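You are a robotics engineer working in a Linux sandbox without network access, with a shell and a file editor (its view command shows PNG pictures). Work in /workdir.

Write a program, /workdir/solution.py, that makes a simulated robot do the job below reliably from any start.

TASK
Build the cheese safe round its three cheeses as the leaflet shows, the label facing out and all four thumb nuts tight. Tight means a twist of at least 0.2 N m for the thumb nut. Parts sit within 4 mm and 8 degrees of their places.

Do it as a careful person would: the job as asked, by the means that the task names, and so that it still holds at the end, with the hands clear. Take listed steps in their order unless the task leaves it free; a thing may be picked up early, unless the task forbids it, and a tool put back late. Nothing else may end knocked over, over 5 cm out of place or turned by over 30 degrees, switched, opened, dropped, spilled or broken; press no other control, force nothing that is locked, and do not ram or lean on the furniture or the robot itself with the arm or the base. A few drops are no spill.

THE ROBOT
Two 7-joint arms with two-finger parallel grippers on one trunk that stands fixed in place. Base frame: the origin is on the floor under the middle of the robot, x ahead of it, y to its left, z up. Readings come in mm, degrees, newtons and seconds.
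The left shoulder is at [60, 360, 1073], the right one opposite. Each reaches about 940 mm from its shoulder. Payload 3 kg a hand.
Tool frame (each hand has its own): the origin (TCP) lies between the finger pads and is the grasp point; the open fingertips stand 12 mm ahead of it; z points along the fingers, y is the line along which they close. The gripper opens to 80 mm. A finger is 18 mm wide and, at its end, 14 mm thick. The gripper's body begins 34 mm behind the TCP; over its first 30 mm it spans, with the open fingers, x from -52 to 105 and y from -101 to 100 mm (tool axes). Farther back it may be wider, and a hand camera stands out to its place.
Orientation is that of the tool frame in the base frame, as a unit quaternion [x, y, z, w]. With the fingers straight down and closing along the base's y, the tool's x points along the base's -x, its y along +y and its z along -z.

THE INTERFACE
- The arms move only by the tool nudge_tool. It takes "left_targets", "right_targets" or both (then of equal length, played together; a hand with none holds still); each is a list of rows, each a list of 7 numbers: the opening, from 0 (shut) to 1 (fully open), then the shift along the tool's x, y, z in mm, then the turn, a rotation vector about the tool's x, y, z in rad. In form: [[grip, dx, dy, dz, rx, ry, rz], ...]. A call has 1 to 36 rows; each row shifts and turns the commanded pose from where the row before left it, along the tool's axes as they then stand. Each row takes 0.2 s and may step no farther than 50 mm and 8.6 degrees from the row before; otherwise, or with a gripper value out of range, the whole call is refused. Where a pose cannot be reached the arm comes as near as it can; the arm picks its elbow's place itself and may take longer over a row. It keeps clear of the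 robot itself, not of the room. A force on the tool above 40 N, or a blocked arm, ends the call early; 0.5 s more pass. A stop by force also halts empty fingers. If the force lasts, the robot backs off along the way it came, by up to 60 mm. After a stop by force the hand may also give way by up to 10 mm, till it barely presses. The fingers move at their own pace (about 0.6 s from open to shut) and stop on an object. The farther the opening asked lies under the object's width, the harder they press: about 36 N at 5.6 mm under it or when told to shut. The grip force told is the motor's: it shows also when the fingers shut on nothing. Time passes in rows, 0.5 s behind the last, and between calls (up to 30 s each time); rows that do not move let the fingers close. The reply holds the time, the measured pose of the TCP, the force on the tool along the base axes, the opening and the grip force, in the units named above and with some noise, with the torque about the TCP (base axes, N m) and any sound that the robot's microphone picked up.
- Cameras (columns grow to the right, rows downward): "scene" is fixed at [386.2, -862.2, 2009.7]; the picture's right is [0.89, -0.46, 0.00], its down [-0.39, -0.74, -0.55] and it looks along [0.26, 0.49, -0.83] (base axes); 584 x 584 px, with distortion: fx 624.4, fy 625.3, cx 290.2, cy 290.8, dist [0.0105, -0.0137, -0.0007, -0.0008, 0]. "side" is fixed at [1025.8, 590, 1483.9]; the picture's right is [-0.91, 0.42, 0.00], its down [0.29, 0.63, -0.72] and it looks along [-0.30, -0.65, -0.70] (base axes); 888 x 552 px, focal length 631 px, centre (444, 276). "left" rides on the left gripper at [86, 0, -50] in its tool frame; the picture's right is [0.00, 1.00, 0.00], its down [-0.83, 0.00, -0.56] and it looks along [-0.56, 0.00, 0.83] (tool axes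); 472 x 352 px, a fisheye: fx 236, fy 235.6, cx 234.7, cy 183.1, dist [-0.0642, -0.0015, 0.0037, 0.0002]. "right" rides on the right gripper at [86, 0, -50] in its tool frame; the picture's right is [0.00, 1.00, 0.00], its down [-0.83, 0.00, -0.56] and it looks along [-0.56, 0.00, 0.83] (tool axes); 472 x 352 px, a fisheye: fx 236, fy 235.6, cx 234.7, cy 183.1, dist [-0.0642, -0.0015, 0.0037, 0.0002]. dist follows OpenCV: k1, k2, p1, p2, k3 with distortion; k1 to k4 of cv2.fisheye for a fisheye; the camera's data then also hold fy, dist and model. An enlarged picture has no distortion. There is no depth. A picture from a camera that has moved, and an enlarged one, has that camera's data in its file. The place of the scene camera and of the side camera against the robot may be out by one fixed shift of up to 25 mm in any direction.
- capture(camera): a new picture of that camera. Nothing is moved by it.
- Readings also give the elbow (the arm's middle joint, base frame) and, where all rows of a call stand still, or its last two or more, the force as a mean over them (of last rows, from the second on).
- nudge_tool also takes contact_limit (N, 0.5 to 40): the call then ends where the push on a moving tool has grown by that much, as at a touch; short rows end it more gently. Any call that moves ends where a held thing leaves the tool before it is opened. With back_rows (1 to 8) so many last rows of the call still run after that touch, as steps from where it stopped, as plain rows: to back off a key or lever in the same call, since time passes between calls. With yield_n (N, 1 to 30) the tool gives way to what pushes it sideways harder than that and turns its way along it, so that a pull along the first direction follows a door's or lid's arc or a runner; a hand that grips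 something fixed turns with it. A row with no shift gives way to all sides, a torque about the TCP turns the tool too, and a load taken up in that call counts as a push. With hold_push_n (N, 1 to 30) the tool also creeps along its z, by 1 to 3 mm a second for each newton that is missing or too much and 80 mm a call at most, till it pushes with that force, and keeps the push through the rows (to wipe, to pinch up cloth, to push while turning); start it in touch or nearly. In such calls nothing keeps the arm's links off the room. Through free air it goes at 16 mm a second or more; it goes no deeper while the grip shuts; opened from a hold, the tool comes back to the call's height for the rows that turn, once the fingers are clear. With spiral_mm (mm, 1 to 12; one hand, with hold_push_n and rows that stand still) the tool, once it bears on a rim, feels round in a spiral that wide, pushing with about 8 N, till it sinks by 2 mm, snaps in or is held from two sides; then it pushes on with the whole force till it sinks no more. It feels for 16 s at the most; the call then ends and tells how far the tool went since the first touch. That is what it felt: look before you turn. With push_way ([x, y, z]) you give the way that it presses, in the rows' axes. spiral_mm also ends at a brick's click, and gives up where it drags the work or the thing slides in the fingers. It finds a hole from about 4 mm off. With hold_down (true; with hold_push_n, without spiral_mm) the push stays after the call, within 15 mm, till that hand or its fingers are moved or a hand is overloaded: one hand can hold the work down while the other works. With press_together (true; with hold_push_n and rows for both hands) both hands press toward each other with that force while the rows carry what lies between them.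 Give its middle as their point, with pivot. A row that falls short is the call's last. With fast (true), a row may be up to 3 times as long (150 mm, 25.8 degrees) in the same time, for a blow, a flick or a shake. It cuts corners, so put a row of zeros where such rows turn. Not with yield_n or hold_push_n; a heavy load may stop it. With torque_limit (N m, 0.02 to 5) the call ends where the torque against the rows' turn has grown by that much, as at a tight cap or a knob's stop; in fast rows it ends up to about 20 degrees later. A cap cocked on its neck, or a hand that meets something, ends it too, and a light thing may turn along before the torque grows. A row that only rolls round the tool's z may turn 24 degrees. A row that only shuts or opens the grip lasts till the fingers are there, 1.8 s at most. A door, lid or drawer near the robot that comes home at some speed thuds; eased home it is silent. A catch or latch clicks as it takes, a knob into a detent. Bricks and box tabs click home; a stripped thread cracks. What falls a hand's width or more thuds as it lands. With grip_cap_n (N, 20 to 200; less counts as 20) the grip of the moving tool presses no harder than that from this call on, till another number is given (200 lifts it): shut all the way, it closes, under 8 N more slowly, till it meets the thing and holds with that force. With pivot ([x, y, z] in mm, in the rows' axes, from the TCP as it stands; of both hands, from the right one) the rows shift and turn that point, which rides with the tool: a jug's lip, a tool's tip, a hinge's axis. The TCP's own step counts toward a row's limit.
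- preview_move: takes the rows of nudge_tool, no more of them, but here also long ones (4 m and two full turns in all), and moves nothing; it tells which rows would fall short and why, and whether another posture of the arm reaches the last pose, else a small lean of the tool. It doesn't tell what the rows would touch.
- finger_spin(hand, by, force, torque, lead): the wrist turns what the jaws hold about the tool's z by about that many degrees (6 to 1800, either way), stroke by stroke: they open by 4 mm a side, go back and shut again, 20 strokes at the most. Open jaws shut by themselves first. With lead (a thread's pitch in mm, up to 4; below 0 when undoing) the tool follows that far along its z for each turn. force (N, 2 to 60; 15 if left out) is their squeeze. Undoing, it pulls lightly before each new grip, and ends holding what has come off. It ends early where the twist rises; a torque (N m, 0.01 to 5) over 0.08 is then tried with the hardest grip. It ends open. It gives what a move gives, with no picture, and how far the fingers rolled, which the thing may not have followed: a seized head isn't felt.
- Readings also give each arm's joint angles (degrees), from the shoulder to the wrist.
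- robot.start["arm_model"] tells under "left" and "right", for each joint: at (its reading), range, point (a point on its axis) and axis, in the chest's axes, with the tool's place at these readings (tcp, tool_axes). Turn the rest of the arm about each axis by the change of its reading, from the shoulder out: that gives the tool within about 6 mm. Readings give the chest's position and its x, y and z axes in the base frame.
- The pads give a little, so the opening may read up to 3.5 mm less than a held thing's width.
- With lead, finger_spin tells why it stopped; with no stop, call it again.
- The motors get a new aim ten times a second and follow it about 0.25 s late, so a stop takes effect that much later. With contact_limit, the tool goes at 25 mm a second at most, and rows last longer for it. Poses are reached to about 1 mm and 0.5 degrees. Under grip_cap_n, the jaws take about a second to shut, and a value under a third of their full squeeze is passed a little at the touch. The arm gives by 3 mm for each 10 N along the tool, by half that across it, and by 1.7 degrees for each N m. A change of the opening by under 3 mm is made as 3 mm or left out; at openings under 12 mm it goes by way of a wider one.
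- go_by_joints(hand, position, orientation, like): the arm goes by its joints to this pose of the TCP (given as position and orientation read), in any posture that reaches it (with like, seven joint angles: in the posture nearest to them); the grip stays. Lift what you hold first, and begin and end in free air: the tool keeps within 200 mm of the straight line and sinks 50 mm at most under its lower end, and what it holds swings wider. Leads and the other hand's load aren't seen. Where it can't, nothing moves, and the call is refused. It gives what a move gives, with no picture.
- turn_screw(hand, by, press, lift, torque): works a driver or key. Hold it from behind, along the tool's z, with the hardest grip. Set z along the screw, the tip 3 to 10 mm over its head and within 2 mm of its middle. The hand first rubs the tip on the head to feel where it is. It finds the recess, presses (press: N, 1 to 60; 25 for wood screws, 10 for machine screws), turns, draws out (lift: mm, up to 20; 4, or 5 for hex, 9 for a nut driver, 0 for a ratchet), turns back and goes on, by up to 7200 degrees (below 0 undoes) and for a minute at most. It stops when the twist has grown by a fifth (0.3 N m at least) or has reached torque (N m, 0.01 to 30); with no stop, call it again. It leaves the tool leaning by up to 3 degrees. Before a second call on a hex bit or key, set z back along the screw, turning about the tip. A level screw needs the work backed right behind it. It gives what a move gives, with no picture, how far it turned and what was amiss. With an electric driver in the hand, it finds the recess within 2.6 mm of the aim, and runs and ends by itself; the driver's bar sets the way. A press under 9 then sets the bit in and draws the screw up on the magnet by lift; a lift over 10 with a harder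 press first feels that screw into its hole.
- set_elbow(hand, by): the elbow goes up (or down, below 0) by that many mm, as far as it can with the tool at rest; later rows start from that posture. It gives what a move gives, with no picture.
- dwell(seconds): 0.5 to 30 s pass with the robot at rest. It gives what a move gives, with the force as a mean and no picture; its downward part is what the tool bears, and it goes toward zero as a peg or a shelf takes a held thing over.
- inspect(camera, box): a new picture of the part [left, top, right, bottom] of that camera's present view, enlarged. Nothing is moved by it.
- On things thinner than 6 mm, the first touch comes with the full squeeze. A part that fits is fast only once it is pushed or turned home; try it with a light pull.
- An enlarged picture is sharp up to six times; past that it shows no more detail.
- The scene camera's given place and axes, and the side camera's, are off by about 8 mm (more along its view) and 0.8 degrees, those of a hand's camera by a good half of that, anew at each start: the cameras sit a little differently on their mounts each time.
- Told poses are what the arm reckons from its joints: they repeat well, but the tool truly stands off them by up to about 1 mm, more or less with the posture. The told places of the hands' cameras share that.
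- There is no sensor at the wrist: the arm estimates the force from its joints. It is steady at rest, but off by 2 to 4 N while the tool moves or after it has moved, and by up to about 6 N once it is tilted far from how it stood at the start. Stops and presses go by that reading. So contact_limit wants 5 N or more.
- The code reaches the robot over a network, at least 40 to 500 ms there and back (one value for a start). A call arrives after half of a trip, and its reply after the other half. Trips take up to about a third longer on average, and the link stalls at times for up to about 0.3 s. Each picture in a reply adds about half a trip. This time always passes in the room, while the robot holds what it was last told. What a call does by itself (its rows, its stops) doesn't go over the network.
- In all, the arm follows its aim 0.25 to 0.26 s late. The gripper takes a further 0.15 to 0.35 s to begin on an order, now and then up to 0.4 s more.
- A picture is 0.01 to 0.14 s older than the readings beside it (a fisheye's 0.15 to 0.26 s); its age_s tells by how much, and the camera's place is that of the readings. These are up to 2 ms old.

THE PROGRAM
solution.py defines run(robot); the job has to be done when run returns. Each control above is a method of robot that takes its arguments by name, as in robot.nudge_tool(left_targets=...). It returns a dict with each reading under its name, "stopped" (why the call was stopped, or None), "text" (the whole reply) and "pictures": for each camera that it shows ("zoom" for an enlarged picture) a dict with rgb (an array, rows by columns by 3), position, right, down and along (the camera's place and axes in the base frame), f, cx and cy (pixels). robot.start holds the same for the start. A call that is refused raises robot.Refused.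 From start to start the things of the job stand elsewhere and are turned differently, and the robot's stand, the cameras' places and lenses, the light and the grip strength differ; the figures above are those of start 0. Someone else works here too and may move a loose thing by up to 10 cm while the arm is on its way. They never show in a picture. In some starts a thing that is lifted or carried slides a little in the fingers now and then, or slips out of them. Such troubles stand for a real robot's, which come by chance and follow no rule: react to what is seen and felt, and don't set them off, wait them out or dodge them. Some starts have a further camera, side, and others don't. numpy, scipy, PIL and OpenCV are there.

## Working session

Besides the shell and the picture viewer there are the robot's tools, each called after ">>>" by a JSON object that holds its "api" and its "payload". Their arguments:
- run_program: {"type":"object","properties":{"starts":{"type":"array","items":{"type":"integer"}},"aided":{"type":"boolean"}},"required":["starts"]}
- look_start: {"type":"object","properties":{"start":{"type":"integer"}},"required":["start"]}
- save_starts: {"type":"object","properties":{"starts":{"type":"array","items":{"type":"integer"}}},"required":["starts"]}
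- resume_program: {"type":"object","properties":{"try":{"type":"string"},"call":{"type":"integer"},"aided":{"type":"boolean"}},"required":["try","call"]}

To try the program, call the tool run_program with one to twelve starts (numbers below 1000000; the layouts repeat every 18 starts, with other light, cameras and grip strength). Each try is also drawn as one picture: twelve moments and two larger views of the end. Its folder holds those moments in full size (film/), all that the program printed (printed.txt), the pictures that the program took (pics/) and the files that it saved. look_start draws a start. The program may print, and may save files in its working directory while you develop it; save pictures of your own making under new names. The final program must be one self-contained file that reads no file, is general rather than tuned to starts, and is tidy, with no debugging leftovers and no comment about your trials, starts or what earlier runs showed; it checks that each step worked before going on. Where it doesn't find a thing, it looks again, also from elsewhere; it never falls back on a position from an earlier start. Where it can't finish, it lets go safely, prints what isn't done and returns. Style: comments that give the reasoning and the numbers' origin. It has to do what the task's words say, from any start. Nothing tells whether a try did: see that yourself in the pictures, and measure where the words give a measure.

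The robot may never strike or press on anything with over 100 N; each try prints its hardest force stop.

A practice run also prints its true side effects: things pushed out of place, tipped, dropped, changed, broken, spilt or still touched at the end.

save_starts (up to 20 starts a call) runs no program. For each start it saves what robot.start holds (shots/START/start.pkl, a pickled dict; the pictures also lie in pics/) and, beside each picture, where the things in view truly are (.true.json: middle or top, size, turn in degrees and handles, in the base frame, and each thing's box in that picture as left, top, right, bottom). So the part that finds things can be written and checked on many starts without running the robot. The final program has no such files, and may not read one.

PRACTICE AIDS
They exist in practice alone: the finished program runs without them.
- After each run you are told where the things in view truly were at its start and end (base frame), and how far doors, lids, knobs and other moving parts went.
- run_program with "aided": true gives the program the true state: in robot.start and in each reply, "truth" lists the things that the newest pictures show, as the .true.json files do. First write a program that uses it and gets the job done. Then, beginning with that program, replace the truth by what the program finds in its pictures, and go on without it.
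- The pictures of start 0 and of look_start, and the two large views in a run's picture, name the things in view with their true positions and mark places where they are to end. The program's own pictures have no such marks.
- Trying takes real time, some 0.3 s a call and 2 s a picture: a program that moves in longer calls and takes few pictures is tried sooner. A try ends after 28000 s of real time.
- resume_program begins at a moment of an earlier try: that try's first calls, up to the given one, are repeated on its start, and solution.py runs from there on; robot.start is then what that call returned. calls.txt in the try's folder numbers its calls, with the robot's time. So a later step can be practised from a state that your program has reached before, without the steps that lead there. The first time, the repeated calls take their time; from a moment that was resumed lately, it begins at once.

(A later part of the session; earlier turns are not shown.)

```bash
cd /workdir; cat dev/arms.py dev/routes.py
```

```text
# ----------------------------------------------------------------------------
# The arms
# ----------------------------------------------------------------------------

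class Mishap(Exception):
    """Something did not go as planned; the step looks again and starts over."""


def tool_pose(x, y, z, yaw, tilt=0.0, lean=0.0):
    """Fingers down with the camera's side heading to `yaw`, then tilted about
    the tool's y and leaned about its x. These six numbers are a 'stance'."""
    return placed(x, y, z, yaw) @ turn("x", 180) @ turn("y", tilt) @ turn("x", lean)


class Arm:
    def __init__(self, name, start):
        self.name, self.side = name, 1 if name == "left" else -1
        self.shoulder = np.array([60.0, 360.0 * self.side, 1073.0])
        # Out of the other arm's way, and 600 mm from the shoulder: at about 520 the upper arm stands upright,
        # where the first and third joints lose their hold on each other.
        self.rest = tool_pose(640, 470, 1020, 180) if name == "left" else tool_pose(630, -540, 1020, 180)
        self.held = self.grip = None
        self.bound_for, self.misses = self.rest, []     # its latest goal, and those after which something went wrong
        self.opening = 80.0         # as asked; `width` is as measured
        self.read(start)
        self.camera = Camera(name, start["pictures"][name], self.pose)

    def read(self, reply, rows=None):
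        """`aim` is the commanded pose, from which the next rows count. The tool sticks and slips
        about it by 0.4 mm at random, so after rows that ran through, a reading corrects it only in part."""
        axes = Rotation.from_quat(reply[self.name + "_orientation"]).as_matrix()
        self.pose = frame(reply[self.name + "_position"], axes)
        self.width = reply[self.name + "_gripper_width"]
        self.squeeze = reply[self.name + "_grip_force"]
        self.force = np.array(reply[self.name + "_contact_force"])
        self.moment = np.array(reply[self.name + "_moment"])
        self.joints = reply[self.name + "_joint angles"]
        if rows is None:
            self.aim = self.pose
        else:
            for row in rows:
                self.aim = self.aim @ from_step(np.array(row[1:]))
            self.aim = between(self.aim, self.pose, 0.6 if np.abs(self.force).max() < 4 else 0.0)

    @property
    def span(self):
        """How far apart the fingers are, or are about to be."""
        return self.grip.width if self.held else self.opening

    def pinches(self, grip):
        """Is something of the grip's width between the fingers? The pads give by up to 3.5 mm."""
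        return grip.width - 4.5 < self.width < grip.width + 2.5 and self.squeeze > 2

    def easy_yaw(self, place):
        """The middle of the 310 degrees that the wrist can turn through there."""
        x, y = np.moveaxis(np.asarray(place)[..., :2] - self.shoulder[:2], -1, 0)
        return 180 + np.degrees(np.arctan2(y, x)) - 45 * self.side

    def twist(self, pose):
        return wrap(yaw_of(pose) - self.easy_yaw(pose[:3, 3]))

    def stance(self, pose):
        _, pitch, roll = Rotation.from_matrix(pose[:3, :3]).as_euler("ZYX", degrees=True)
        return np.r_[pose[:3, 3], self.easy_yaw(pose[:3, 3]) + self.twist(pose), -pitch, wrap(roll - 180)]

    def spare_reach(self, places, fingers=-UP):
        """From the arm model: the wrist's middle lies 207 mm behind the TCP and
        88 mm aside, and stays within 719 mm of the shoulder."""
        wrist = places - 207 * fingers - self.shoulder
        return 719 - np.hypot((wrist * fingers).sum(-1), np.linalg.norm(np.cross(wrist, fingers), axis=-1) - 88)

    def reaches(self, pose, spare=8.0):
        return self.spare_reach(pose[:3, 3], pose[:3, 2]) >= spare and abs(self.twist(pose)) < 145

    def bend(self, places, fingers):
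        """By how many degrees the fingers stay steeper than the forearm, with the elbow upright; a turn to the side
        counts for a third. In line with the forearm, the wrist flips over. From the arm model: the upper arm is
        327 long, the forearm 393, and its axis dips 12 degrees more than its chord."""
        outward = (places - self.shoulder) * (1, 1, 0)
        outward /= np.linalg.norm(outward, axis=-1, keepdims=True)
        ahead, aside = (fingers * outward).sum(-1), np.cross(fingers, outward)[..., 2]
        span = np.clip(719 - self.spare_reach(places, fingers), 300, 719)
        drop = self.shoulder[2] - places[..., 2] + 207 * fingers[..., 2] + 88 * ahead
        dip = np.arcsin(drop / span) + np.arccos((span ** 2 + 393 ** 2 - 327 ** 2) / (2 * 393 * span)) + np.radians(12)
        return np.degrees(-ahead * np.sin(dip) - fingers[..., 2] * np.cos(dip) + np.abs(aside) / 3)

    def want_of_bend(self, pose):
        return max(25 - self.bend(pose[:3, 3], pose[:3, 2]), 0)

    def misses_at(self, pose):
        return sum(distance < 25 and angle < 20 for distance, angle in (gap(pose, miss) for miss in self.misses))

    def is_at_ease(self, pose):
        """Neither nearly stretched nor near the upright."""
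        return self.reaches(pose, 15) and np.linalg.norm((pose[:3, 3] - self.shoulder)[:2]) > 575

    def within_reach(self, pose, spare=4.0):
        """The pose, drawn level towards the shoulder as far as need be."""
        inward = (self.shoulder - pose[:3, 3]) * (1, 1, 0)
        poses = (frame(share * inward) @ pose for share in np.arange(0, 0.6, 0.004))
        return next((p for p in poses if self.spare_reach(p[:3, 3], p[:3, 2]) >= spare), pose)

    def climb(self, pose, height):
        """Poses from this one up to a height, straight up as far as the arm is long enough."""
        rise = max(height - pose[2, 3], 0)
        return [pose] + [self.within_reach(shift(z=z) @ pose) for z in np.linspace(0, rise, int(rise / 44 + 1.99))[1:]]

    def route(self, poses, step, degrees=8.0):
        """Poses through the given ones, no more than a step apart. With a tilted hand, yaw and lean add up."""
        route, stance = [poses[0]], self.stance(poses[0])
        for pose in poses[1:]:
            way = self.stance(pose) - stance
            angle = np.hypot(abs(way[3]) + abs(way[5]), way[4])
            count = int(np.ceil(max(np.linalg.norm(way[:3]) / step, angle / degrees, 1e-6)))
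            route += [tool_pose(*(stance + way * (i + 1) / count)) for i in range(count)]
            stance = stance + way
        return route

    def rows(self, poses, step, degrees=8.0):
        return self.rows_along(self.route([self.aim, *poses], step, degrees))

    def rows_along(self, route):
        return [[self.opening / 80, *map(float, to_step(inverse(a) @ b))] for a, b in zip(route, route[1:])]

    def still(self, count):
        return [[self.opening / 80] + [0.0] * 6] * count

    def roll(self, degrees, step=23.9):
        """Rows that only roll about the fingers, clockwise from above; they may be 24 degrees long."""
        count = max(1, int(np.ceil(abs(degrees) / step)))
        return [[self.opening / 80] + [0.0] * 5 + [float(np.radians(degrees / count))]] * count


class Rig:
    """Moves and pictures; keeps the arms' readings up to date."""

    def __init__(self, robot):
        self.robot = robot
        self.left, self.right = self.arms = Arm("left", robot.start), Arm("right", robot.start)

    def play(self, rows, **options):
        """Play {arm: rows} together. Returns why they were stopped, if they were."""
        count = max(map(len, rows.values()))
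        for first in range(0, count, 36):
            now = {arm: (own + arm.still(count - len(own)))[first:first + 36] for arm, own in rows.items()}
            try:
                reply = self.robot.nudge_tool(**{arm.name + "_targets": own for arm, own in now.items()}, **options)
            except self.robot.Refused as refusal:
                raise Mishap(f"a move was refused ({refusal})") from refusal
            stopped = reply["stopped"] or next((key for key in reply if "out of reach" in key), None)
            for arm, own in now.items():
                arm.read(reply, None if stopped else own)
            if stopped:
                return stopped
        return None

    def move(self, routes, step=45.0, settle=0):
        """Move {arm: poses} through free air, a load at 150 mm/s at most; `settle` still rows let the arms come to rest."""
        stopped = self.play({arm: arm.rows(poses, min(step, 30) if arm.held else step) + arm.still(settle)
                             for arm, poses in routes.items()})
        if stopped:
            raise Mishap(stopped)
        for arm, poses in routes.items():
            if arm.held and not arm.pinches(arm.grip):
                raise Mishap(f"the {arm.held.kind} has left the fingers")
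            distance, angle = gap(arm.pose, poses[-1])
            if distance > 6 or angle > 3:
                raise Mishap(f"the {arm.name} arm ended {distance:.0f} mm and {angle:.0f} degrees off its aim")

    def can_follow(self, arm, poses):
        route = arm.route([arm.aim, *poses], 45)
        route = [route[i] for i in np.linspace(0, len(route) - 1, min(len(route), 36)).astype(int)]
        reply = self.robot.preview_move(**{arm.name + "_targets": arm.rows_along(route)})
        return arm.name + " hand would fall short" not in reply

    def go_by_joints(self, arm, goals, posture):
        """To the first of these poses that the robot doesn't refuse."""
        for goal in goals:
            with suppress(self.robot.Refused):
                return arm.read(self.robot.go_by_joints(
                    hand=arm.name, position=goal[:3, 3].tolist(), like=posture,
                    orientation=Rotation.from_matrix(goal[:3, :3]).as_quat().tolist()))
        print(f"The {arm.name} arm keeps its posture.")

    def picture(self, arm):
        picture = self.robot.capture(camera=arm.name)["pictures"][arm.name]
        return View(picture, arm.camera, arm.width)

    def enlarged(self, arm, points, margin=6.0):
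        """An enlarged picture round these points and `margin` mm more, or None if they are out of view."""
        lens = arm.camera.lens
        seen = apply(inverse(arm.pose @ arm.camera.mount), points)
        seen = seen[seen[:, 2] > np.cos(np.radians(52)) * np.linalg.norm(seen, axis=1)]
        if not len(seen):
            return None
        pixels = to_pixels(lens, seen)
        border = margin * lens["f"] / np.linalg.norm(seen, axis=1)[:, None]
        low, high = (pixels - border).min(0), (pixels + border).max(0)
        # Six times is the most that shows more detail: a box of 472 / 6 pixels.
        half = np.maximum((high - low) / 2, 39)
        size = np.array([472, 352])
        box = np.r_[np.maximum((low + high) / 2 - half, 0), np.minimum((low + high) / 2 + half, size)]
        if (box[2:] - box[:2]).min() < 20:
            return None
        picture = self.robot.inspect(camera=arm.name, box=[int(b) for b in box])["pictures"]["zoom"]
        return View(picture, arm.camera, arm.width)


# ----------------------------------------------------------------------------
# Routes for sliding and for carrying
# ----------------------------------------------------------------------------

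ROOM = ((200, -1100), (1300, 900))      # more than the hands can reach


def hand_and_load(opening, held=None):
    return np.vstack([hand_skin(opening)] + ([apply(held.pose, held.shape.skin)] if held else []))


def clearance(tool, opening, cloud, held=None):
    """How near the hand, and what it holds, come to the cloud's points (up to 25 mm)."""
    least = nearest_box(apply(inverse(tool), cloud), hand_boxes(opening), 25.0)
    if held:
        least = nearest_box(apply(inverse(tool @ held.pose), cloud), held.shape.bulk, least)
    return least


def table_clearance(tool, opening, held=None):
    return nearest_box(apply(tool, hand_and_load(opening, held)), TABLE_BLOCK, 25.0)


def is_clear(arm, poses, cloud):
    return all(clearance(pose, arm.span, cloud, arm.held) > 12 and table_clearance(pose, arm.span, arm.held) > 4
               for pose in arm.route(poses, 12))


def room_map(things, area):
    """A function that tells how far points are, seen from above, from the things and from the area's border."""
    low, high = np.array(area)
    free = np.pad(np.ones((high - low) // 2, np.uint8), 1)

    def cells(points):
        index = ((points[..., :2] - low) / 2 + 1).astype(int).clip(0, np.array(free.shape) - 1)
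        return index[..., 0], index[..., 1]

    free[cells(things)] = 0
    distances = 2 * cv2.distanceTransform(free, cv2.DIST_L2, 5)
    return lambda points: distances[cells(points)]


def ticks_through(place, low, high):
    """Lattice lines 10 mm apart, in x and in y, that cover an area and cross at the place; and its index among them."""
    before = np.maximum(np.ceil((place[:2] - low) / 10), 0).astype(int)
    return [np.arange(p - 10 * n, max(p, end) + 10, 10) for p, n, end in zip(place, before, high)], tuple(before)


def cheapest_route(where, toll, first, goal_cost):
    """Search a lattice of three dimensions, in which a step costs its length by `where` times
    the toll. Returns `where` along the way from the node `first` to the best goal, or None."""
    number = np.arange(toll.size).reshape(toll.shape)
    nodes, links = np.argwhere(np.isfinite(toll)), []
    for move in lattice((-1, -1, -1), (1, 1, 1), 1)[:13].astype(int):   # the other 13 are their opposites
        inner = nodes[((nodes + move >= 0) & (nodes + move < toll.shape)).all(1)]
        a, b = tuple(inner.T), tuple((inner + move).T)
        cost = np.linalg.norm(where[a] - where[b], axis=1) * (toll[a] + toll[b]) / 2
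        links.append(np.column_stack([number[a], number[b], cost])[np.isfinite(cost)])
    links = np.vstack(links)
    graph = coo_matrix((links[:, 2], links[:, :2].T.astype(int)), shape=(toll.size,) * 2)
    cost, before = dijkstra(graph, directed=False, indices=number[first], return_predecessors=True)
    cost += goal_cost.ravel()
    route = [cost.argmin()]
    while before[route[-1]] >= 0:
        route.append(before[route[-1]])
    return where.reshape(toll.size, -1)[route[::-1]] if np.isfinite(cost.min()) else None


def slide_planner(part, cloud, overhang, turns, goal_cost):
    """A function that, given an arm and its grip on a flat part, returns the part's moves on the cheapest way to a good
    goal, each counted from where it is now; or None. goal_cost takes a function that carries a point of the part to all
    poses of the lattice, and their yaws. The part may jut out over the table's front edge. A degree counts as 2 mm."""
    start, half = part.footprint()
    (xs, ys), first = ticks_through(part.middle, np.add(TABLE_AREA[0], 40), TABLE_AREA[1])
    first += (np.abs(turns).argmin(),)
    x, y, yaws = np.meshgrid(xs, ys, yaw_of(start) + turns, indexing="ij")
    cos, sin = np.cos(np.radians(yaws)), np.sin(np.radians(yaws))

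    def carried(point):
        u, v, w = apply(inverse(start) @ part.pose, point)
        return np.stack([x + cos * u - sin * v, y + sin * u + cos * v, np.full(x.shape, TABLE + w)], -1)

    def room_for(points, pose, above, area):
        room = room_map(cloud[cloud[:, 2] > above], area)
        return np.min([room(carried(point)) for point in apply(pose, points)], 0)

    outline = np.vstack([along_edges(rectangle(*half, 0), 12)[0], lattice((*-half, 0), (*half, 0), 300)])
    own_room = room_for(outline, inverse(part.pose) @ start, 0, np.subtract(TABLE_AREA, [(overhang, 0), (0, 0)]))
    # It may have come to rest against something, so for its first 30 mm it may brush along that.
    leaving = np.hypot(x - start[0, 3], y - start[1, 3]) + 2 * np.abs(turns) < 31
    own_room, goal_costs = np.where(leaving, own_room.clip(3.1), own_room), goal_cost(carried, yaws)

    def plan(arm, grip):
        tool, span = part.pose @ grip.pose, grip.opening / 2 + 14
        fingers = lattice((-9, -span, 0), (9, span, 0), 200)
        body = np.vstack([lattice((-35, -104, -34), (35, 104, -34), 35), lattice((-52, 0, -40), (110, 0, -40), 27),
                          lattice((0, -104, -150), (0, 104, -150), 35)])
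        room = np.min([own_room, room_for(fingers, grip.pose, tool[2, 3] - 15, TABLE_AREA),
                       room_for(body, grip.pose, apply(tool, body)[:, 2].min() - 6, ROOM) - 14], 0)
        places = carried(grip.pose[:3, 3])
        pointing = carried(apply(grip.pose, UP)) - places
        twist = arm.easy_yaw(tool[:3, 3]) + arm.twist(tool) + turns - arm.easy_yaw(places)
        in_reach = (arm.spare_reach(places, pointing) > 6) & (arm.bend(places, pointing) > 0) & (np.abs(twist) < 145)
        toll = np.where(in_reach & (room > 3), 1 + 150 / room.clip(3) ** 2, np.inf)
        toll[first] = 1
        route = cheapest_route(np.stack([x, y, 2 * yaws], -1), toll, first, np.where(room > 6, goal_costs, np.inf))
        return None if route is None else [placed(*node[:2], TABLE, node[2] / 2) @ inverse(start) for node in route]

    return plan


def least_heights(body, xs, ys, stages, cloud):
    """How high the TCP has to be at each place and in each stage of its turn for the body's
    points to pass 4 mm over the table, and 8 mm over or 15 mm beside all that stands on it."""
    low = np.array([xs[0], ys[0]]) - 350
    grid = np.stack(np.meshgrid(np.arange(low[0], xs[-1] + 350, 5), np.arange(low[1], ys[-1] + 350, 5),
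                                indexing="ij"), -1)
    skyline = (TABLE + 4) * ((grid > TABLE_BLOCK[0, 0, :2]) & (grid < TABLE_BLOCK[0, 1, :2])).all(-1)
    cells = np.rint((cloud[:, :2] - low) / 5).astype(int).clip(0, np.array(skyline.shape) - 1)
    np.maximum.at(skyline, tuple(cells.T), cloud[:, 2] + 8)
    skyline = cv2.dilate(skyline, cv2.getStructuringElement(cv2.MORPH_ELLIPSE, (7, 7)))
    width = skyline.shape[1]
    nodes = (70 + 2 * np.arange(len(xs)))[:, None, None] * width + (70 + 2 * np.arange(len(ys)))[:, None]
    heights = []
    for angles in stages:
        points = apply(tool_pose(0, 0, 0, *angles), body)
        points = points[np.argsort(points[:, 2])]
        offsets, lowest = np.unique(np.rint(points[:, :2] / 5).astype(int) @ (width, 1), return_index=True)
        heights.append((skyline.ravel()[nodes + offsets] - points[lowest, 2]).max(-1))
    return np.stack(heights, -1)


def carry_route(arm, goal, cloud):
    """Poses that keep the load low, over bare table and away from its edge, so that a slip does least harm."""
    part, start, end = arm.held, arm.stance(arm.aim), arm.stance(goal)
    stages = np.linspace(start[3:], end[3:], int(np.linalg.norm(end[3:] - start[3:]) / 7.9) + 2)
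    (xs, ys), first = ticks_through(start, np.minimum(start, end)[:2] - 120, np.maximum(start, end)[:2] + 120)
    floor = min(start[2], end[2])
    x, y, stage = np.meshgrid(xs, ys, np.arange(len(stages)), indexing="ij")
    z = np.maximum(least_heights(hand_and_load(arm.span, part), xs, ys, stages, cloud), floor)
    places, tools = np.stack([x, y, z], -1), [tool_pose(0, 0, 0, *angles) for angles in stages]
    load = places + [apply(tool @ part.pose, part.shape.middle) for tool in tools]
    spare = np.stack([arm.spare_reach(places[:, :, i], tool[:3, 2]) for i, tool in enumerate(tools)], -1)
    # A falling part can hit what is within its own size. It rolls by 100 mm or so: from 110 to 190 mm
    # inside the edge, it stays both on the table and within reach.
    size = np.linalg.norm(part.shape.high)
    toll = (1 + (z - floor) / 20 + 3 * (1 - room_map(cloud, ROOM)(load) / size).clip(0)
            + (np.abs(load[..., 0] - TABLE_AREA[0][0] - 150) - 40).clip(0) / 20
            + 30 * ((spare < 8) | (np.abs(stages[:, 0] - arm.easy_yaw(places)) > 150)))
    goal_cost = np.full(toll.shape, np.inf)
    goal_cost[np.abs(xs - end[0]).argmin(), np.abs(ys - end[1]).argmin(), -1] = 0
    route = cheapest_route(np.concatenate([places, 8.0 * stage[..., None]], -1), toll, (*first, 0), goal_cost)
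    route[-1, :2] = end[:2]
    # It rises early: dropped right beside an obstacle, a tall part would topple onto it.
    way = np.r_[0, np.linalg.norm(np.diff(route[:, :2], axis=0), axis=1).cumsum()]
    ahead = way - way[:, None]
    route[:, 2] = np.where((ahead > -21) & (ahead < 21 + 0.6 * part.shape.high[2]), route[:, 2], 0).max(1)
    route[[0, -1], 2] = np.maximum(route[[0, -1], 2], (start[2], end[2]))
    return [tool_pose(*node[:3], *stages[round(node[3] / 8)]) for node in [*route[:-1:2], route[-1]]] + [goal]
```

```bash
cd /workdir; cat dev/vision.py; cat dev/x5.py; cat dev/mkx.sh
```

```text
# ----------------------------------------------------------------------------
# Pictures, and fitting the parts' edges to them
# ----------------------------------------------------------------------------

def nominal_mount():
    """The hand camera's frame (right, down, along) in the tool frame."""
    c, s = np.cos(np.radians(34.2)), np.sin(np.radians(34.2))
    return frame((86, 0, -50), np.array([[0, 1, 0], [-c, 0, -s], [-s, 0, c]]).T)


def spread(x, y, z, rx, ry, rz):
    """Standard deviations of a step, given in mm and degrees."""
    return np.r_[x, y, z, np.radians([rx, ry, rz])]


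# How far a pose may be from the guess. A standing thing is free in its plane;
# a held one can sink and swing between the pads (tool axes).
STANDING = spread(10, 10, 0.3, 0.1, 0.1, 10)
STANDING_ROUND = spread(10, 10, 0.3, 0.1, 0.1, 0.01)
PROPPED = spread(10, 10, 6, 6, 6, 10)
GRIPPED = spread(0.4, 0.5, 4, 0.4, 5, 0.4)
SWUNG = spread(0.1, 0.5, 0.1, 0.4, 5, 0.4)
SEATED = spread(3, 3, 3, 1, 1, 3)
GRIPPED_ROUND = spread(2, 0.7, 3, 0.5, 3, 0.01)
SUNK = spread(0.01, 0.7, 3, 0.01, 0.01, 0.01)   # of a nut the fingers leave too little in view to tell more
ACROSS_PADS = spread(0.01, 0.7, 0.01, 0.8, 0.01, 0.5)
IN_SOCKET = spread(3, 3, 0.5, 0.1, 0.1, 2)
HELD_OUT = spread(10, 1.5, 6, 0.7, 5, 0.7)      # a panel in the other hand, in its own axes
UNBOUND = spread(20, 20, 10, 2, 2, 10)
MOUNT_ERROR = spread(5, 5, 5, 0.6, 0.6, 0.6)        # as the robot's description gives it
ARM_ERROR = spread(0.3, 0.3, 0.3, 0.06, 0.06, 0.06)  # told against true pose, view by view


def told_pose(picture):
    return frame(picture["position"], np.column_stack([picture["right"], picture["down"], picture["along"]]))


class Camera:
    def __init__(self, hand, picture, tool):
        self.hand = hand
        self.lens = {key: value for key, value in picture.items() if key != "rgb"}
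        self.told_mount = inverse(tool) @ told_pose(picture)
        self.mount = nominal_mount()    # the true one, once calibrated
        self.table_tone = None      # the table's colour in it, as a white balance


def to_pixels(lens, points):
    """Project points that are given in the camera's frame."""
    x, y, z = points.T
    if lens.get("model") == "fisheye":
        radius = np.maximum(np.hypot(x, y), 1e-9)
        angle = np.minimum(np.arctan2(radius, z), 1.6)
        scale = angle * np.polyval(np.r_[np.array(lens["dist"])[::-1], 1.0], angle ** 2) / radius
    else:
        scale = 1 / np.maximum(z, 1e-3)
    return np.column_stack([lens["cx"] + lens["f"] * scale * x,
                            lens["cy"] + lens.get("fy", lens["f"]) * scale * y])


def blocked(eye, points, boxes):
    """Which lines of sight from the eye to the points pass through one of the boxes?"""
    if not len(boxes) or not len(points):
        return np.zeros(len(points), bool)
    rays = points - eye
    rays = np.where(np.abs(rays) < 1e-9, 1e-9, rays)[:, None]
    a, b = (boxes[:, 0] - eye) / rays, (boxes[:, 1] - eye) / rays
    enter, leave = np.minimum(a, b).max(2), np.maximum(a, b).min(2)
    return ((enter < leave) & (enter < 1) & (leave > 0)).any(1)


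def grown(boxes, by):
    return boxes + np.array([[-by], [by]])


class View:
    """One picture of a hand camera. The arm creeps by half a millimetre after
    a move, so the tool's pose is taken from the picture's own data."""

    def __init__(self, picture, camera, opening):
        self.lens = {key: value for key, value in picture.items() if key != "rgb"}
        self.rgb = cv2.GaussianBlur(picture["rgb"].astype(np.float32), (0, 0), 0.7)
        self.camera, self.tool = camera, told_pose(picture) @ inverse(camera.told_mount)
        self.error = np.eye(4)      # how far the tool truly stood off its told pose
        boxes = hand_boxes(opening)
        self.fingers = grown(np.r_[boxes[:1], boxes[-6:]], 1.0)

    def eye(self):
        return self.tool @ self.error @ self.camera.mount

    def seen_pose(self, part):
        """The part's pose in the camera's frame."""
        if part.hand == self.camera.hand:
            return inverse(self.camera.mount) @ part.pose
        return inverse(self.eye()) @ part.pose

    def shows(self, points):
        """Which points (camera frame) lie in the picture and clear of the hand?"""
        pixels = to_pixels(self.lens, points)
        height, width = self.rgb.shape[:2]
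        good = (points[:, 2] > 5) & (pixels > 3).all(1) & (pixels < (width - 4, height - 4)).all(1)
        # The lens gives a round picture, 60 degrees to each side.
        good &= points[:, 2] > np.cos(np.radians(57)) * np.linalg.norm(points, axis=1)
        mount = self.camera.mount
        good[good] = ~blocked(mount[:3, 3], apply(mount, points[good]), self.fingers)
        return good

    def usable(self, pixels):
        """Which pixels show the room rather than the hand or the lens's black corners?"""
        mask = np.zeros(self.rgb.shape[:2], np.uint8)
        mask[3:-3, 3:-3] = 1
        if self.lens.get("model") == "fisheye":
            rows, columns = np.indices(mask.shape)
            mask &= np.hypot(columns - self.lens["cx"], rows - self.lens["cy"]) < 0.93 * self.lens["f"]
        for low, high in self.fingers:
            seen = apply(inverse(self.camera.mount), lattice(low, high, 12))
            outline = to_pixels(self.lens, seen[seen[:, 2] > 8]).astype(np.int32)
            cv2.fillConvexPoly(mask, cv2.convexHull(outline), 0)
        pixels = pixels.astype(np.float32)
        return cv2.remap(mask, pixels[..., 0], pixels[..., 1], cv2.INTER_NEAREST)

    def colours(self, pixels):
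        pixels = np.asarray(pixels, np.float32)
        return cv2.remap(self.rgb, pixels[..., 0], pixels[..., 1], cv2.INTER_LINEAR,
                         borderMode=cv2.BORDER_REPLICATE)


def step_jacobian(points, gradients):
    """How gradient . point changes with a small step of the points' frame."""
    return np.hstack([gradients, np.cross(points, gradients)])


class Trace:
    """The edge points of one part that one view can show, and how strong an
    edge the picture has at each distance across them."""

    def __init__(self, view, part, others, reach):
        self.view, self.part = view, part
        pose = view.seen_pose(part)
        eye = inverse(pose)[:3, 3]
        points, directions = part.shape.seen_from(eye)
        keep = view.shows(apply(pose, points))
        keep[keep] = ~blocked(eye, points[keep], grown(part.shape.boxes, -0.35))
        for other in others:
            if other is not part and keep.any():
                into = inverse(view.seen_pose(other))
                keep[keep] = ~blocked(into[:3, 3], apply(into @ pose, points[keep]), other.shape.bulk)
        rays = points - eye
        keep &= np.linalg.norm(np.cross(rays, directions), axis=1) > 0.2 * np.linalg.norm(rays, axis=1)
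        self.points, directions = points[keep], directions[keep]
        self.count = len(self.points)
        if not self.count:
            return
        seen = apply(pose, self.points)
        self.pixels = to_pixels(view.lens, seen)
        tangents = to_pixels(view.lens, apply(pose, self.points + 0.1 * directions)) - self.pixels
        tangents /= np.linalg.norm(tangents, axis=1)[:, None]
        self.normals = tangents[:, ::-1] * (1, -1)
        self.scale = view.lens["f"] / np.linalg.norm(seen, axis=1)      # pixels per mm
        width = int(min(reach * np.median(self.scale), 90)) + 3
        self.pitch = 0.5 if width < 25 else 1.0
        offsets = np.arange(-width, width + 0.1, self.pitch)
        across = self.pixels[:, None] + offsets[None, :, None] * self.normals[:, None]
        profile = sum(view.colours(across + k * tangents[:, None]) for k in (-1.5, 0, 1.5)) / 3
        # Contrast per pixel against the brightness there, so that shade and exposure don't count.
        change = np.linalg.norm(profile[:, 2:] - profile[:, :-2], axis=2) / (2 * self.pitch)
        self.strength = change / (np.linalg.norm(profile[:, 1:-1], axis=2) + 30)
        self.offsets = offsets[1:-1]

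    def pick_edges(self, reach):
        """Take the likeliest edge within about `reach` mm of each point."""
        s, rows = self.strength, np.arange(self.count)
        peak = np.zeros_like(s)
        peak[:, 1:-1] = (s[:, 1:-1] >= s[:, 2:]) & (s[:, 1:-1] > s[:, :-2])
        self.window = np.maximum(reach * self.scale, 1.5)
        nearness = np.exp(-(self.offsets / self.window[:, None]) ** 2)
        best = np.argmax(peak * np.sqrt(s) * nearness, 1).clip(1, s.shape[1] - 2)
        before, at, after = s[rows, best - 1], s[rows, best], s[rows, best + 1]
        offset = self.offsets[best] + 0.5 * self.pitch * (before - after) / np.minimum(before - 2 * at + after, -1e-9)
        self.weight = peak[rows, best] * np.clip((at - 0.008) / 0.03, 0, 1)
        self.found = self.pixels + offset.clip(-99, 99)[:, None] * self.normals

    def linearise(self):
        """Misfit in pixels, and its change with steps of the part, the mount and the tool."""
        view, part = self.view, self.part
        pose = view.seen_pose(part)
        seen = apply(pose, self.points)
        pixels = to_pixels(view.lens, seen)
        gradients = np.column_stack([((to_pixels(view.lens, seen + 0.01 * axis) - pixels) * self.normals).sum(1)
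                                     for axis in np.eye(3)]) / 0.01
        mount = view.camera.mount
        in_tool = step_jacobian(apply(mount, seen), gradients @ mount[:3, :3].T)
        if part.hand == view.camera.hand:
            by_part, by_tool = in_tool, 0 * in_tool
        else:
            into = inverse(step_axes(part, part.pose)) @ part.pose @ inverse(pose)
            by_part, by_tool = step_jacobian(apply(into, seen), gradients @ into[:3, :3].T), -in_tool
        misfit = ((pixels - self.found) * self.normals).sum(1)
        return misfit, by_part, -step_jacobian(seen, gradients), by_tool


def step_axes(part, pose):
    """Steps of a held part are taken in the tool's axes, those of others in level axes that turn with them."""
    return np.eye(4) if part.hand else placed(*apply(pose, part.shape.middle)[:2], pose[2, 3], yaw_of(pose))


def stepped(part, pose, step):
    axes = step_axes(part, pose)
    return axes @ from_step(step) @ inverse(axes) @ pose


def solve(traces, priors, calibrate=False):
    """Robust least squares over the parts' poses, each view's arm error and,
    on request, the cameras' mounts. priors: {part: (guess, spread)}."""
    views = list(dict.fromkeys(t.view for t in traces))
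    cameras = list(dict.fromkeys(v.camera for v in views)) if calibrate else []
    from_several_places = any(gap(view.tool, views[0].tool)[0] > 3 for view in views)
    unknowns = list(priors) + (views if from_several_places else []) + cameras
    slot = {u: slice(6 * i, 6 * i + 6) for i, u in enumerate(unknowns)}
    for _ in range(4):
        normal, right = np.zeros((6 * len(unknowns),) * 2), np.zeros(6 * len(unknowns))
        for unknown, s in slot.items():
            if unknown in priors:
                guess, sigma = priors[unknown]
                axes = step_axes(unknown, guess)
                off = inverse(axes) @ unknown.pose @ inverse(guess) @ axes
            elif unknown in views:
                off, sigma = unknown.error, ARM_ERROR
            else:
                off, sigma = inverse(nominal_mount()) @ unknown.mount, MOUNT_ERROR
            normal[s, s] += np.diag(sigma ** -2)
            right[s] -= to_step(off) / sigma ** 2
        for trace in traces:
            misfit, *jacobians = trace.linearise()
            # Neighbouring points share their errors, so each counts as rather uncertain.
            noise = np.hypot(0.5, 0.4 * trace.scale)
            weight = trace.weight / (noise ** 2 * (1 + (2.5 * misfit / trace.window) ** 2) ** 2)
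            blocks = [(slot[u], j) for u, j in zip((trace.part, trace.view.camera, trace.view), jacobians) if u in slot]
            for s, j in blocks:
                right[s] -= j.T @ (weight * misfit)
                for t, k in blocks:
                    normal[s, t] += j.T @ (weight[:, None] * k)
        step = np.linalg.solve(normal, right)
        for unknown, s in slot.items():
            if unknown in priors:
                unknown.pose = stepped(unknown, unknown.pose, step[s])
            elif unknown in views:
                unknown.error = unknown.error @ from_step(step[s])
            else:
                unknown.mount = unknown.mount @ from_step(step[s])


def traces_of(views, parts, others, reach):
    traces = [Trace(view, part, others, 2 * reach) for view in views for part in parts]
    traces = [t for t in traces if t.count >= 8]
    for trace in traces:
        trace.pick_edges(reach)
    return traces


def snap(part, views, others, sigma, reach):
    """Try a grid of steps in the part's three freest directions and take the
    one that lays most of its edges on edges of the pictures."""
    traces = traces_of(views, [part], others, reach)
    if not traces:
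        return
    by_part = [t.linearise()[1] for t in traces]
    motion = np.sqrt(np.mean(np.vstack([j / t.scale[:, None] for j, t in zip(by_part, traces)]) ** 2, 0))
    free = np.argsort(-motion * sigma)[:3]
    limit = np.minimum(0.7 * reach / np.maximum(motion[free], 1e-9), 2.5 * sigma[free])
    counts = np.clip(np.ceil(9 * limit * motion[free] / (0.7 * reach)), 0, 9).astype(int)
    grid = np.stack(np.meshgrid(*[np.linspace(-m, m, 2 * n + 1) for m, n in zip(limit, counts)]), -1).reshape(-1, 3)
    score, total = np.zeros(len(grid)), 0
    for trace, jacobian in zip(traces, by_part):
        some = slice(None, None, 1 + trace.count // 250)
        blur = max(1, int(0.1 * reach * np.median(trace.scale) / trace.pitch))
        strength = trace.strength[some] / (trace.strength[some] + 0.04)
        strength = cv2.blur(cv2.dilate(strength, np.ones((1, 2 * (blur // 2) + 1))), (2 * blur + 1, 1))
        index = (grid @ jacobian[some][:, free].T - trace.offsets[0]) / trace.pitch
        index = np.rint(index).astype(int).clip(0, strength.shape[1] - 1)
        score += strength[np.arange(len(strength)), index].sum(1)
        total += len(strength)
    step = np.zeros(6)
    step[free] = grid[np.argmax(score / total - 0.01 * ((grid / limit) ** 2).sum(1))]
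    part.pose = stepped(part, part.pose, step)


def support(traces, part):
    """The share of the part's visible edge points that lie on an edge of the pictures."""
    hits = [t.weight * (np.abs(t.linearise()[0]) < np.maximum(0.5 * t.scale, 0.7)) for t in traces if t.part is part]
    return float(np.mean(np.concatenate(hits))) if hits else 0.0


FROM_AFAR = (3, 2, 1.2, 0.8, 0.6)   # mm within which edges are taken, round by round, after a rough guess


def fit(views, freedoms, others=(), reach=6.0, widths=(1.5, 0.8, 0.6)):
    """Fit parts ({part: spread}) that lie within `reach` mm of their poses. Returns each part's support."""
    others = list(dict.fromkeys([*others, *freedoms]))
    priors = {part: (part.pose, sigma) for part, sigma in freedoms.items()}
    for part, sigma in freedoms.items():
        for width in (reach, reach / 3):
            if width >= 2:
                snap(part, views, others, sigma, width)
    for width in widths:
        traces = traces_of(views, freedoms, others, width)
        solve(traces, priors)
    return {part: support(traces, part) for part in freedoms}


def fit_held(view, part, sigma, others):
    """Fit a part in the fingers. It may have sunk and swung since the last look, so several
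    guesses are tried; the one that it hasn't moved wins a close call. Returns the support."""
    last, best, most = part.pose, part.pose, 0.0
    for swing in (0, -2, 2, -4, 4, -6, 6, -9, 9) if sigma[4] > 0.01 else (0,):
        for sink in np.arange(0, 15, 3.5) if sigma[2] > 1 else (0,):
            part.pose = shift(z=sink) @ turn("y", swing) @ last
            found = fit([view], {part: sigma}, others, reach=0, widths=(2.5, 1.2, 0.6))[part]
            if found > most + 0.02:
                best, most = part.pose, found
        if most > 0.93:
            break
    part.pose = best
    return most


class EndFace:
    """A panel held by its top rail shows the camera little but one end face, as a narrow
    strip. Edge fitting can't tell there how it has sunk or swung. The shades along
    the strip's middle can: they give the angles of its foot, the rail's joint and its top."""

    PITCH = 0.05
    ANGLES = np.arange(3.0, 58.0, PITCH)    # from the tool's z, towards the fingers

    def __init__(self, view, panel):
        self.eye, self.pose = view.camera.mount[:3, 3], panel.pose
        self.end = panel.shape.high[0] * np.sign(panel.pose[0, 0])
        eye, angles = apply(inverse(panel.pose), self.eye), np.radians(self.ANGLES)
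        rays = np.column_stack([-np.sin(angles), 0 * angles, np.cos(angles)]) @ panel.pose[:3, :3]
        to_end = (self.end - eye[0]) / rays[:, 0]
        lengths = np.maximum(np.where(to_end > 0, to_end, np.inf).clip(0, 190), (PANEL_HEIGHT - eye[2]) / rays[:, 2])
        middle = (eye + rays * lengths[:, None]) * (1, 0, 1)
        pixels = np.array([to_pixels(view.lens, apply(view.seen_pose(panel), middle + (0, y, 0)))
                           for y in np.linspace(-1.2, 1.2, 9)])
        self.shade = np.log(view.colours(pixels).mean(0) + 15)
        self.slope = gaussian_filter1d(self.shade, 3, axis=0, order=1) / self.PITCH

    def angle(self, pose, height):
        x, _, z = apply(pose, (self.end, 0, height)) - self.eye
        return np.degrees(np.arctan2(-x, z))

    def foot(self):
        """Walk down the plain stile to the first change of shade by 15 % that lasts
        for 0.8 degrees. The lower rail's joint, just before it, is half as wide."""
        start = np.searchsorted(self.ANGLES, self.angle(self.pose, 0) + 11)
        for i in range(start, 20, -1):
            plain = np.median(self.shade[i + 6:i + 50], axis=0)
            if np.linalg.norm(self.shade[i - 16:i] - plain, axis=1).min() > 0.15:
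                near = slice(i - 6, i + 8)
                return self.ANGLES[near][np.linalg.norm(self.slope[near], axis=1).argmax()]
        return None

    def measured_pose(self):
        """For each sink the foot's angle gives the swing; the right sink lays the top and the joint on lines."""
        foot = self.foot()
        if foot is None:
            return None
        lines = gaussian_filter1d(np.linalg.norm(self.slope, axis=1), 4)
        best, most = None, 0.0
        for sink in np.arange(-6, 16, 0.1):
            swings = np.array([-15, -5, 0, 5, 15])
            feet = [self.angle(shift(z=sink) @ turn("y", swing) @ self.pose, 0) for swing in swings]
            pose = shift(z=sink) @ turn("y", np.interp(-foot, -np.array(feet), swings)) @ self.pose
            score = np.sqrt(np.interp([self.angle(pose, PANEL_HEIGHT), self.angle(pose, RAIL)], self.ANGLES, lines)).sum()
            if score > most:
                best, most = pose, score
        return best

    def moved_since(self, earlier):
        """By how many degrees the top and the joint have moved in the picture; the foot may be hidden."""
        low, high = np.searchsorted(self.ANGLES, [self.angle(self.pose, RAIL) - 1.5, self.angle(self.pose, PANEL_HEIGHT) + 1.5])
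        shifts = np.arange(-60, 61)
        return self.PITCH * abs(shifts[np.argmax([(earlier.slope[low:high] * np.roll(self.slope, n, 0)[low:high]).sum() for n in shifts])])


def shows_label(view, panel):
    """The label, 60 mm long, is white on the blue top rail. So on its
    face the rail's middle is at least half as red again as its ends."""
    pose = view.seen_pose(panel)
    side = np.sign(inverse(pose)[1, 3])
    middle, ends = (view.colours(to_pixels(view.lens, apply(pose, points))[None])[0, :, 0].mean()
                    for xs in (range(-24, 25, 3), (-46, -42, -38, 38, 42, 46))
                    for points in [[(x, 3 * side, RAIL + z) for x in xs for z in (4, 7, 10)]])
    return middle > 1.5 * ends


def label_side(view, panel):
    """The sign of y on the panel's labelled face."""
    return np.sign(inverse(view.seen_pose(panel))[1, 3]) * (1 if shows_label(view, panel) else -1)

# ---- dev: drop injection
import re as _re
_S=int((_re.findall(r'start(\d+)$',_os.getcwd())or[-1])[0]); _RNG=np.random.default_rng(_S)
_CH=['goat cheese','ashed cheese','washed cheese']; _PA=['long panel','short panel','labelled panel']; _NU=[f'nut {i}' for i in (1,2,3,4)]; _PO=[f'post {i}' for i in (1,2,3,4)]
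# plan: ({kind: which of them (in order of first taking) are dropped}, skipped steps)
PLANS={'pa':({'panel':(0,2)},['roof']+_NU),'pb':({'panel':(1,3)},['roof']+_NU),
       'cheese':({'cheese':(0,1,2),'post':(0,3)},_PA+['roof']+_NU),
       'nut':({'nut':(0,1,2,3),'roof':(),'rack':(0,)},_PA),
       'short':({},[]),'lean':({},['roof']+_NU),'lean2':({},['roof']+_NU),'base':({'panel':(1,)},[]),
       'drag':({'post':(1,2),'panel':(0,)},['roof']+_NU)}
exec(INJECT_SRC)
SKIPS={s:PLANS[k][1] for s,k in INJECT.items()}
_DROP=PLANS[INJECT[_S]][0] if _S in INJECT else {}; _DONE=set(); _SEEN={}; _HAND={}
_play1=Rig.play
def _inject(s,rows,**o):
    for arm,own in rows.items():
        p=arm.held
        if not p or o: continue
        k=p.kind.split()[-1]; seen=_SEEN.setdefault(k,[])
        if id(p) not in seen: seen.append(id(p)); _HAND[id(p)]='left' if arm.name=='left' and _RNG.random()<(.5 if k=='panel' else .3) else 'right'
        if seen.index(id(p)) in _DROP.get(k,()) and id(p) not in _DONE and len(own)>=8 and not isinstance(arm.grip,Makeshift) and arm.name in(_HAND[id(p)],'right'):
            _DONE.add(id(p)); i=max(int(len(own)*(_RNG.uniform(.3,.95) if arm.name=='left' else _RNG.uniform(.15,.6))),2)
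            _REC.note('INJECT',p.kind,arm.name,i,len(own))
            _play1(s,{a:q[:i] for a,q in rows.items() if q[:i]})
            if k!='rack':
                cloud=s.cloud(); st=arm.stance(arm.aim); ang={'panel':14,'post':20}.get(k,70); opts=[]
                for up in (0,15,30,50):
                    for sg in _RNG.permutation([1,-1]):
                        t=raised(arm.aim,up)@turn('x' if k=='panel' else 'y',sg*ang)
                        if clearance(t,arm.span+16,cloud,p)>8 and table_clearance(t,arm.span+16,p)>(22 if k in('panel','post') else 5) and arm.reaches(t,15) and (arm.want_of_bend(t)<12 or k=='panel'): opts.append((up,t))
                if opts: _play1(s,{arm:arm.rows([raised(arm.aim,opts[0][0]),opts[0][1]],20)})
            arm.opening=min(arm.width+20,80); _play1(s,{arm:arm.still(3)})
            return 'the held thing left the tool (injected)'
    return _play1(s,rows,**o)
Rig.play=_inject
if INJECT.get(_S) in('lean','lean2'):
    _cp0=Builder.check_panel_hold
    def _cp(s):
        arm=s.right; p=arm.held; w=len([q for q in s.built() if q.kind in PANELS]); sg=({0:1,1:1,2:-1} if INJECT[_S]=='lean' else {0:-1,2:1,3:0}).get(w)
        if sg is not None and w not in _DONE:
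            _DONE.add(w); inward=s.base.place-s.pose_of(p)[:3,3]; way=np.sign(arm.aim[:3,1]@inward)
            _REC.note('INJECT lean',p.kind,sg)
            _play1(s,{arm:arm.rows([arm.aim@turn('x',4*sg*way)],20)}); arm.opening=30.; _play1(s,{arm:arm.still(3)})
            raise Mishap('the held thing left the tool (injected)')
        return _cp0(s)
    Builder.check_panel_hold=_cp
if INJECT.get(_S)=='base':
    _co0=Builder.carry_out
    def _co(s,step):
        n=len(s.built())
        if n in(2,8,11,13) and n not in _DONE:
            _DONE.add(n); _REC.note('INJECT base belief',_p(s.base.pose)); s.base.pose=shift(25,-20)@s.base.pose@turn('z',5); s.follow(s.base)
            s.lost.append(s.top_board()); s.find_lost(); _REC.note('INJECT base found',_p(s.base.pose))
        _co0(s,step)
    Builder.carry_out=_co
if INJECT.get(_S) in('nut','base','short'):
    def _sn(s,rod):
        arm=s.right; nut=next((n for n in s.loose('nut') if s.is_on_rod(n,rod)),None)
        if nut is None or not (arm.held or s.take(arm,nut,nut_grips())): nut=s.start_nut(rod)
        s.leave(arm); s.stroke(nut,22.); s.let_go(arm); nut.seat=inverse(s.base.pose)@nut.pose
    Builder.set_nut=_sn
if INJECT.get(_S)=='drag':
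    def _pull(s,part,d):
        aim=part.middle[:2]+d
        try: s.drag(part,lambda carried,yaws:20*(np.linalg.norm(carried(part.shape.middle)[...,:2]-aim,axis=-1)-8).clip(0))
        except Failure as e: print('DRAGTEST',e)
        _REC.note('DRAGGED',part.kind,'aim',aim,'got',part.middle)
    _pr0,_fb0=Builder.park_roof,Builder.fetch_base; _ONCE=set()
    def _pr(s):
        if 'roof' not in _ONCE: _ONCE.add('roof'); _pull(s,s.all_of('roof')[0],(-35,-20))
        _pr0(s)
    def _fb(s):
        if 'base' not in _ONCE: _ONCE.add('base'); _pull(s,s.base,(-15,-40))
        _fb0(s)
    Builder.park_roof,Builder.fetch_base=_pr,_fb
#!/bin/bash
# mkx.sh "{32:'post',...}"
cd /workdir/dev; (echo "INJECT_SRC='''INJECT=$1'''"; cat x5.py) > x5g.py; python3 build.py extra=x5g.py
```

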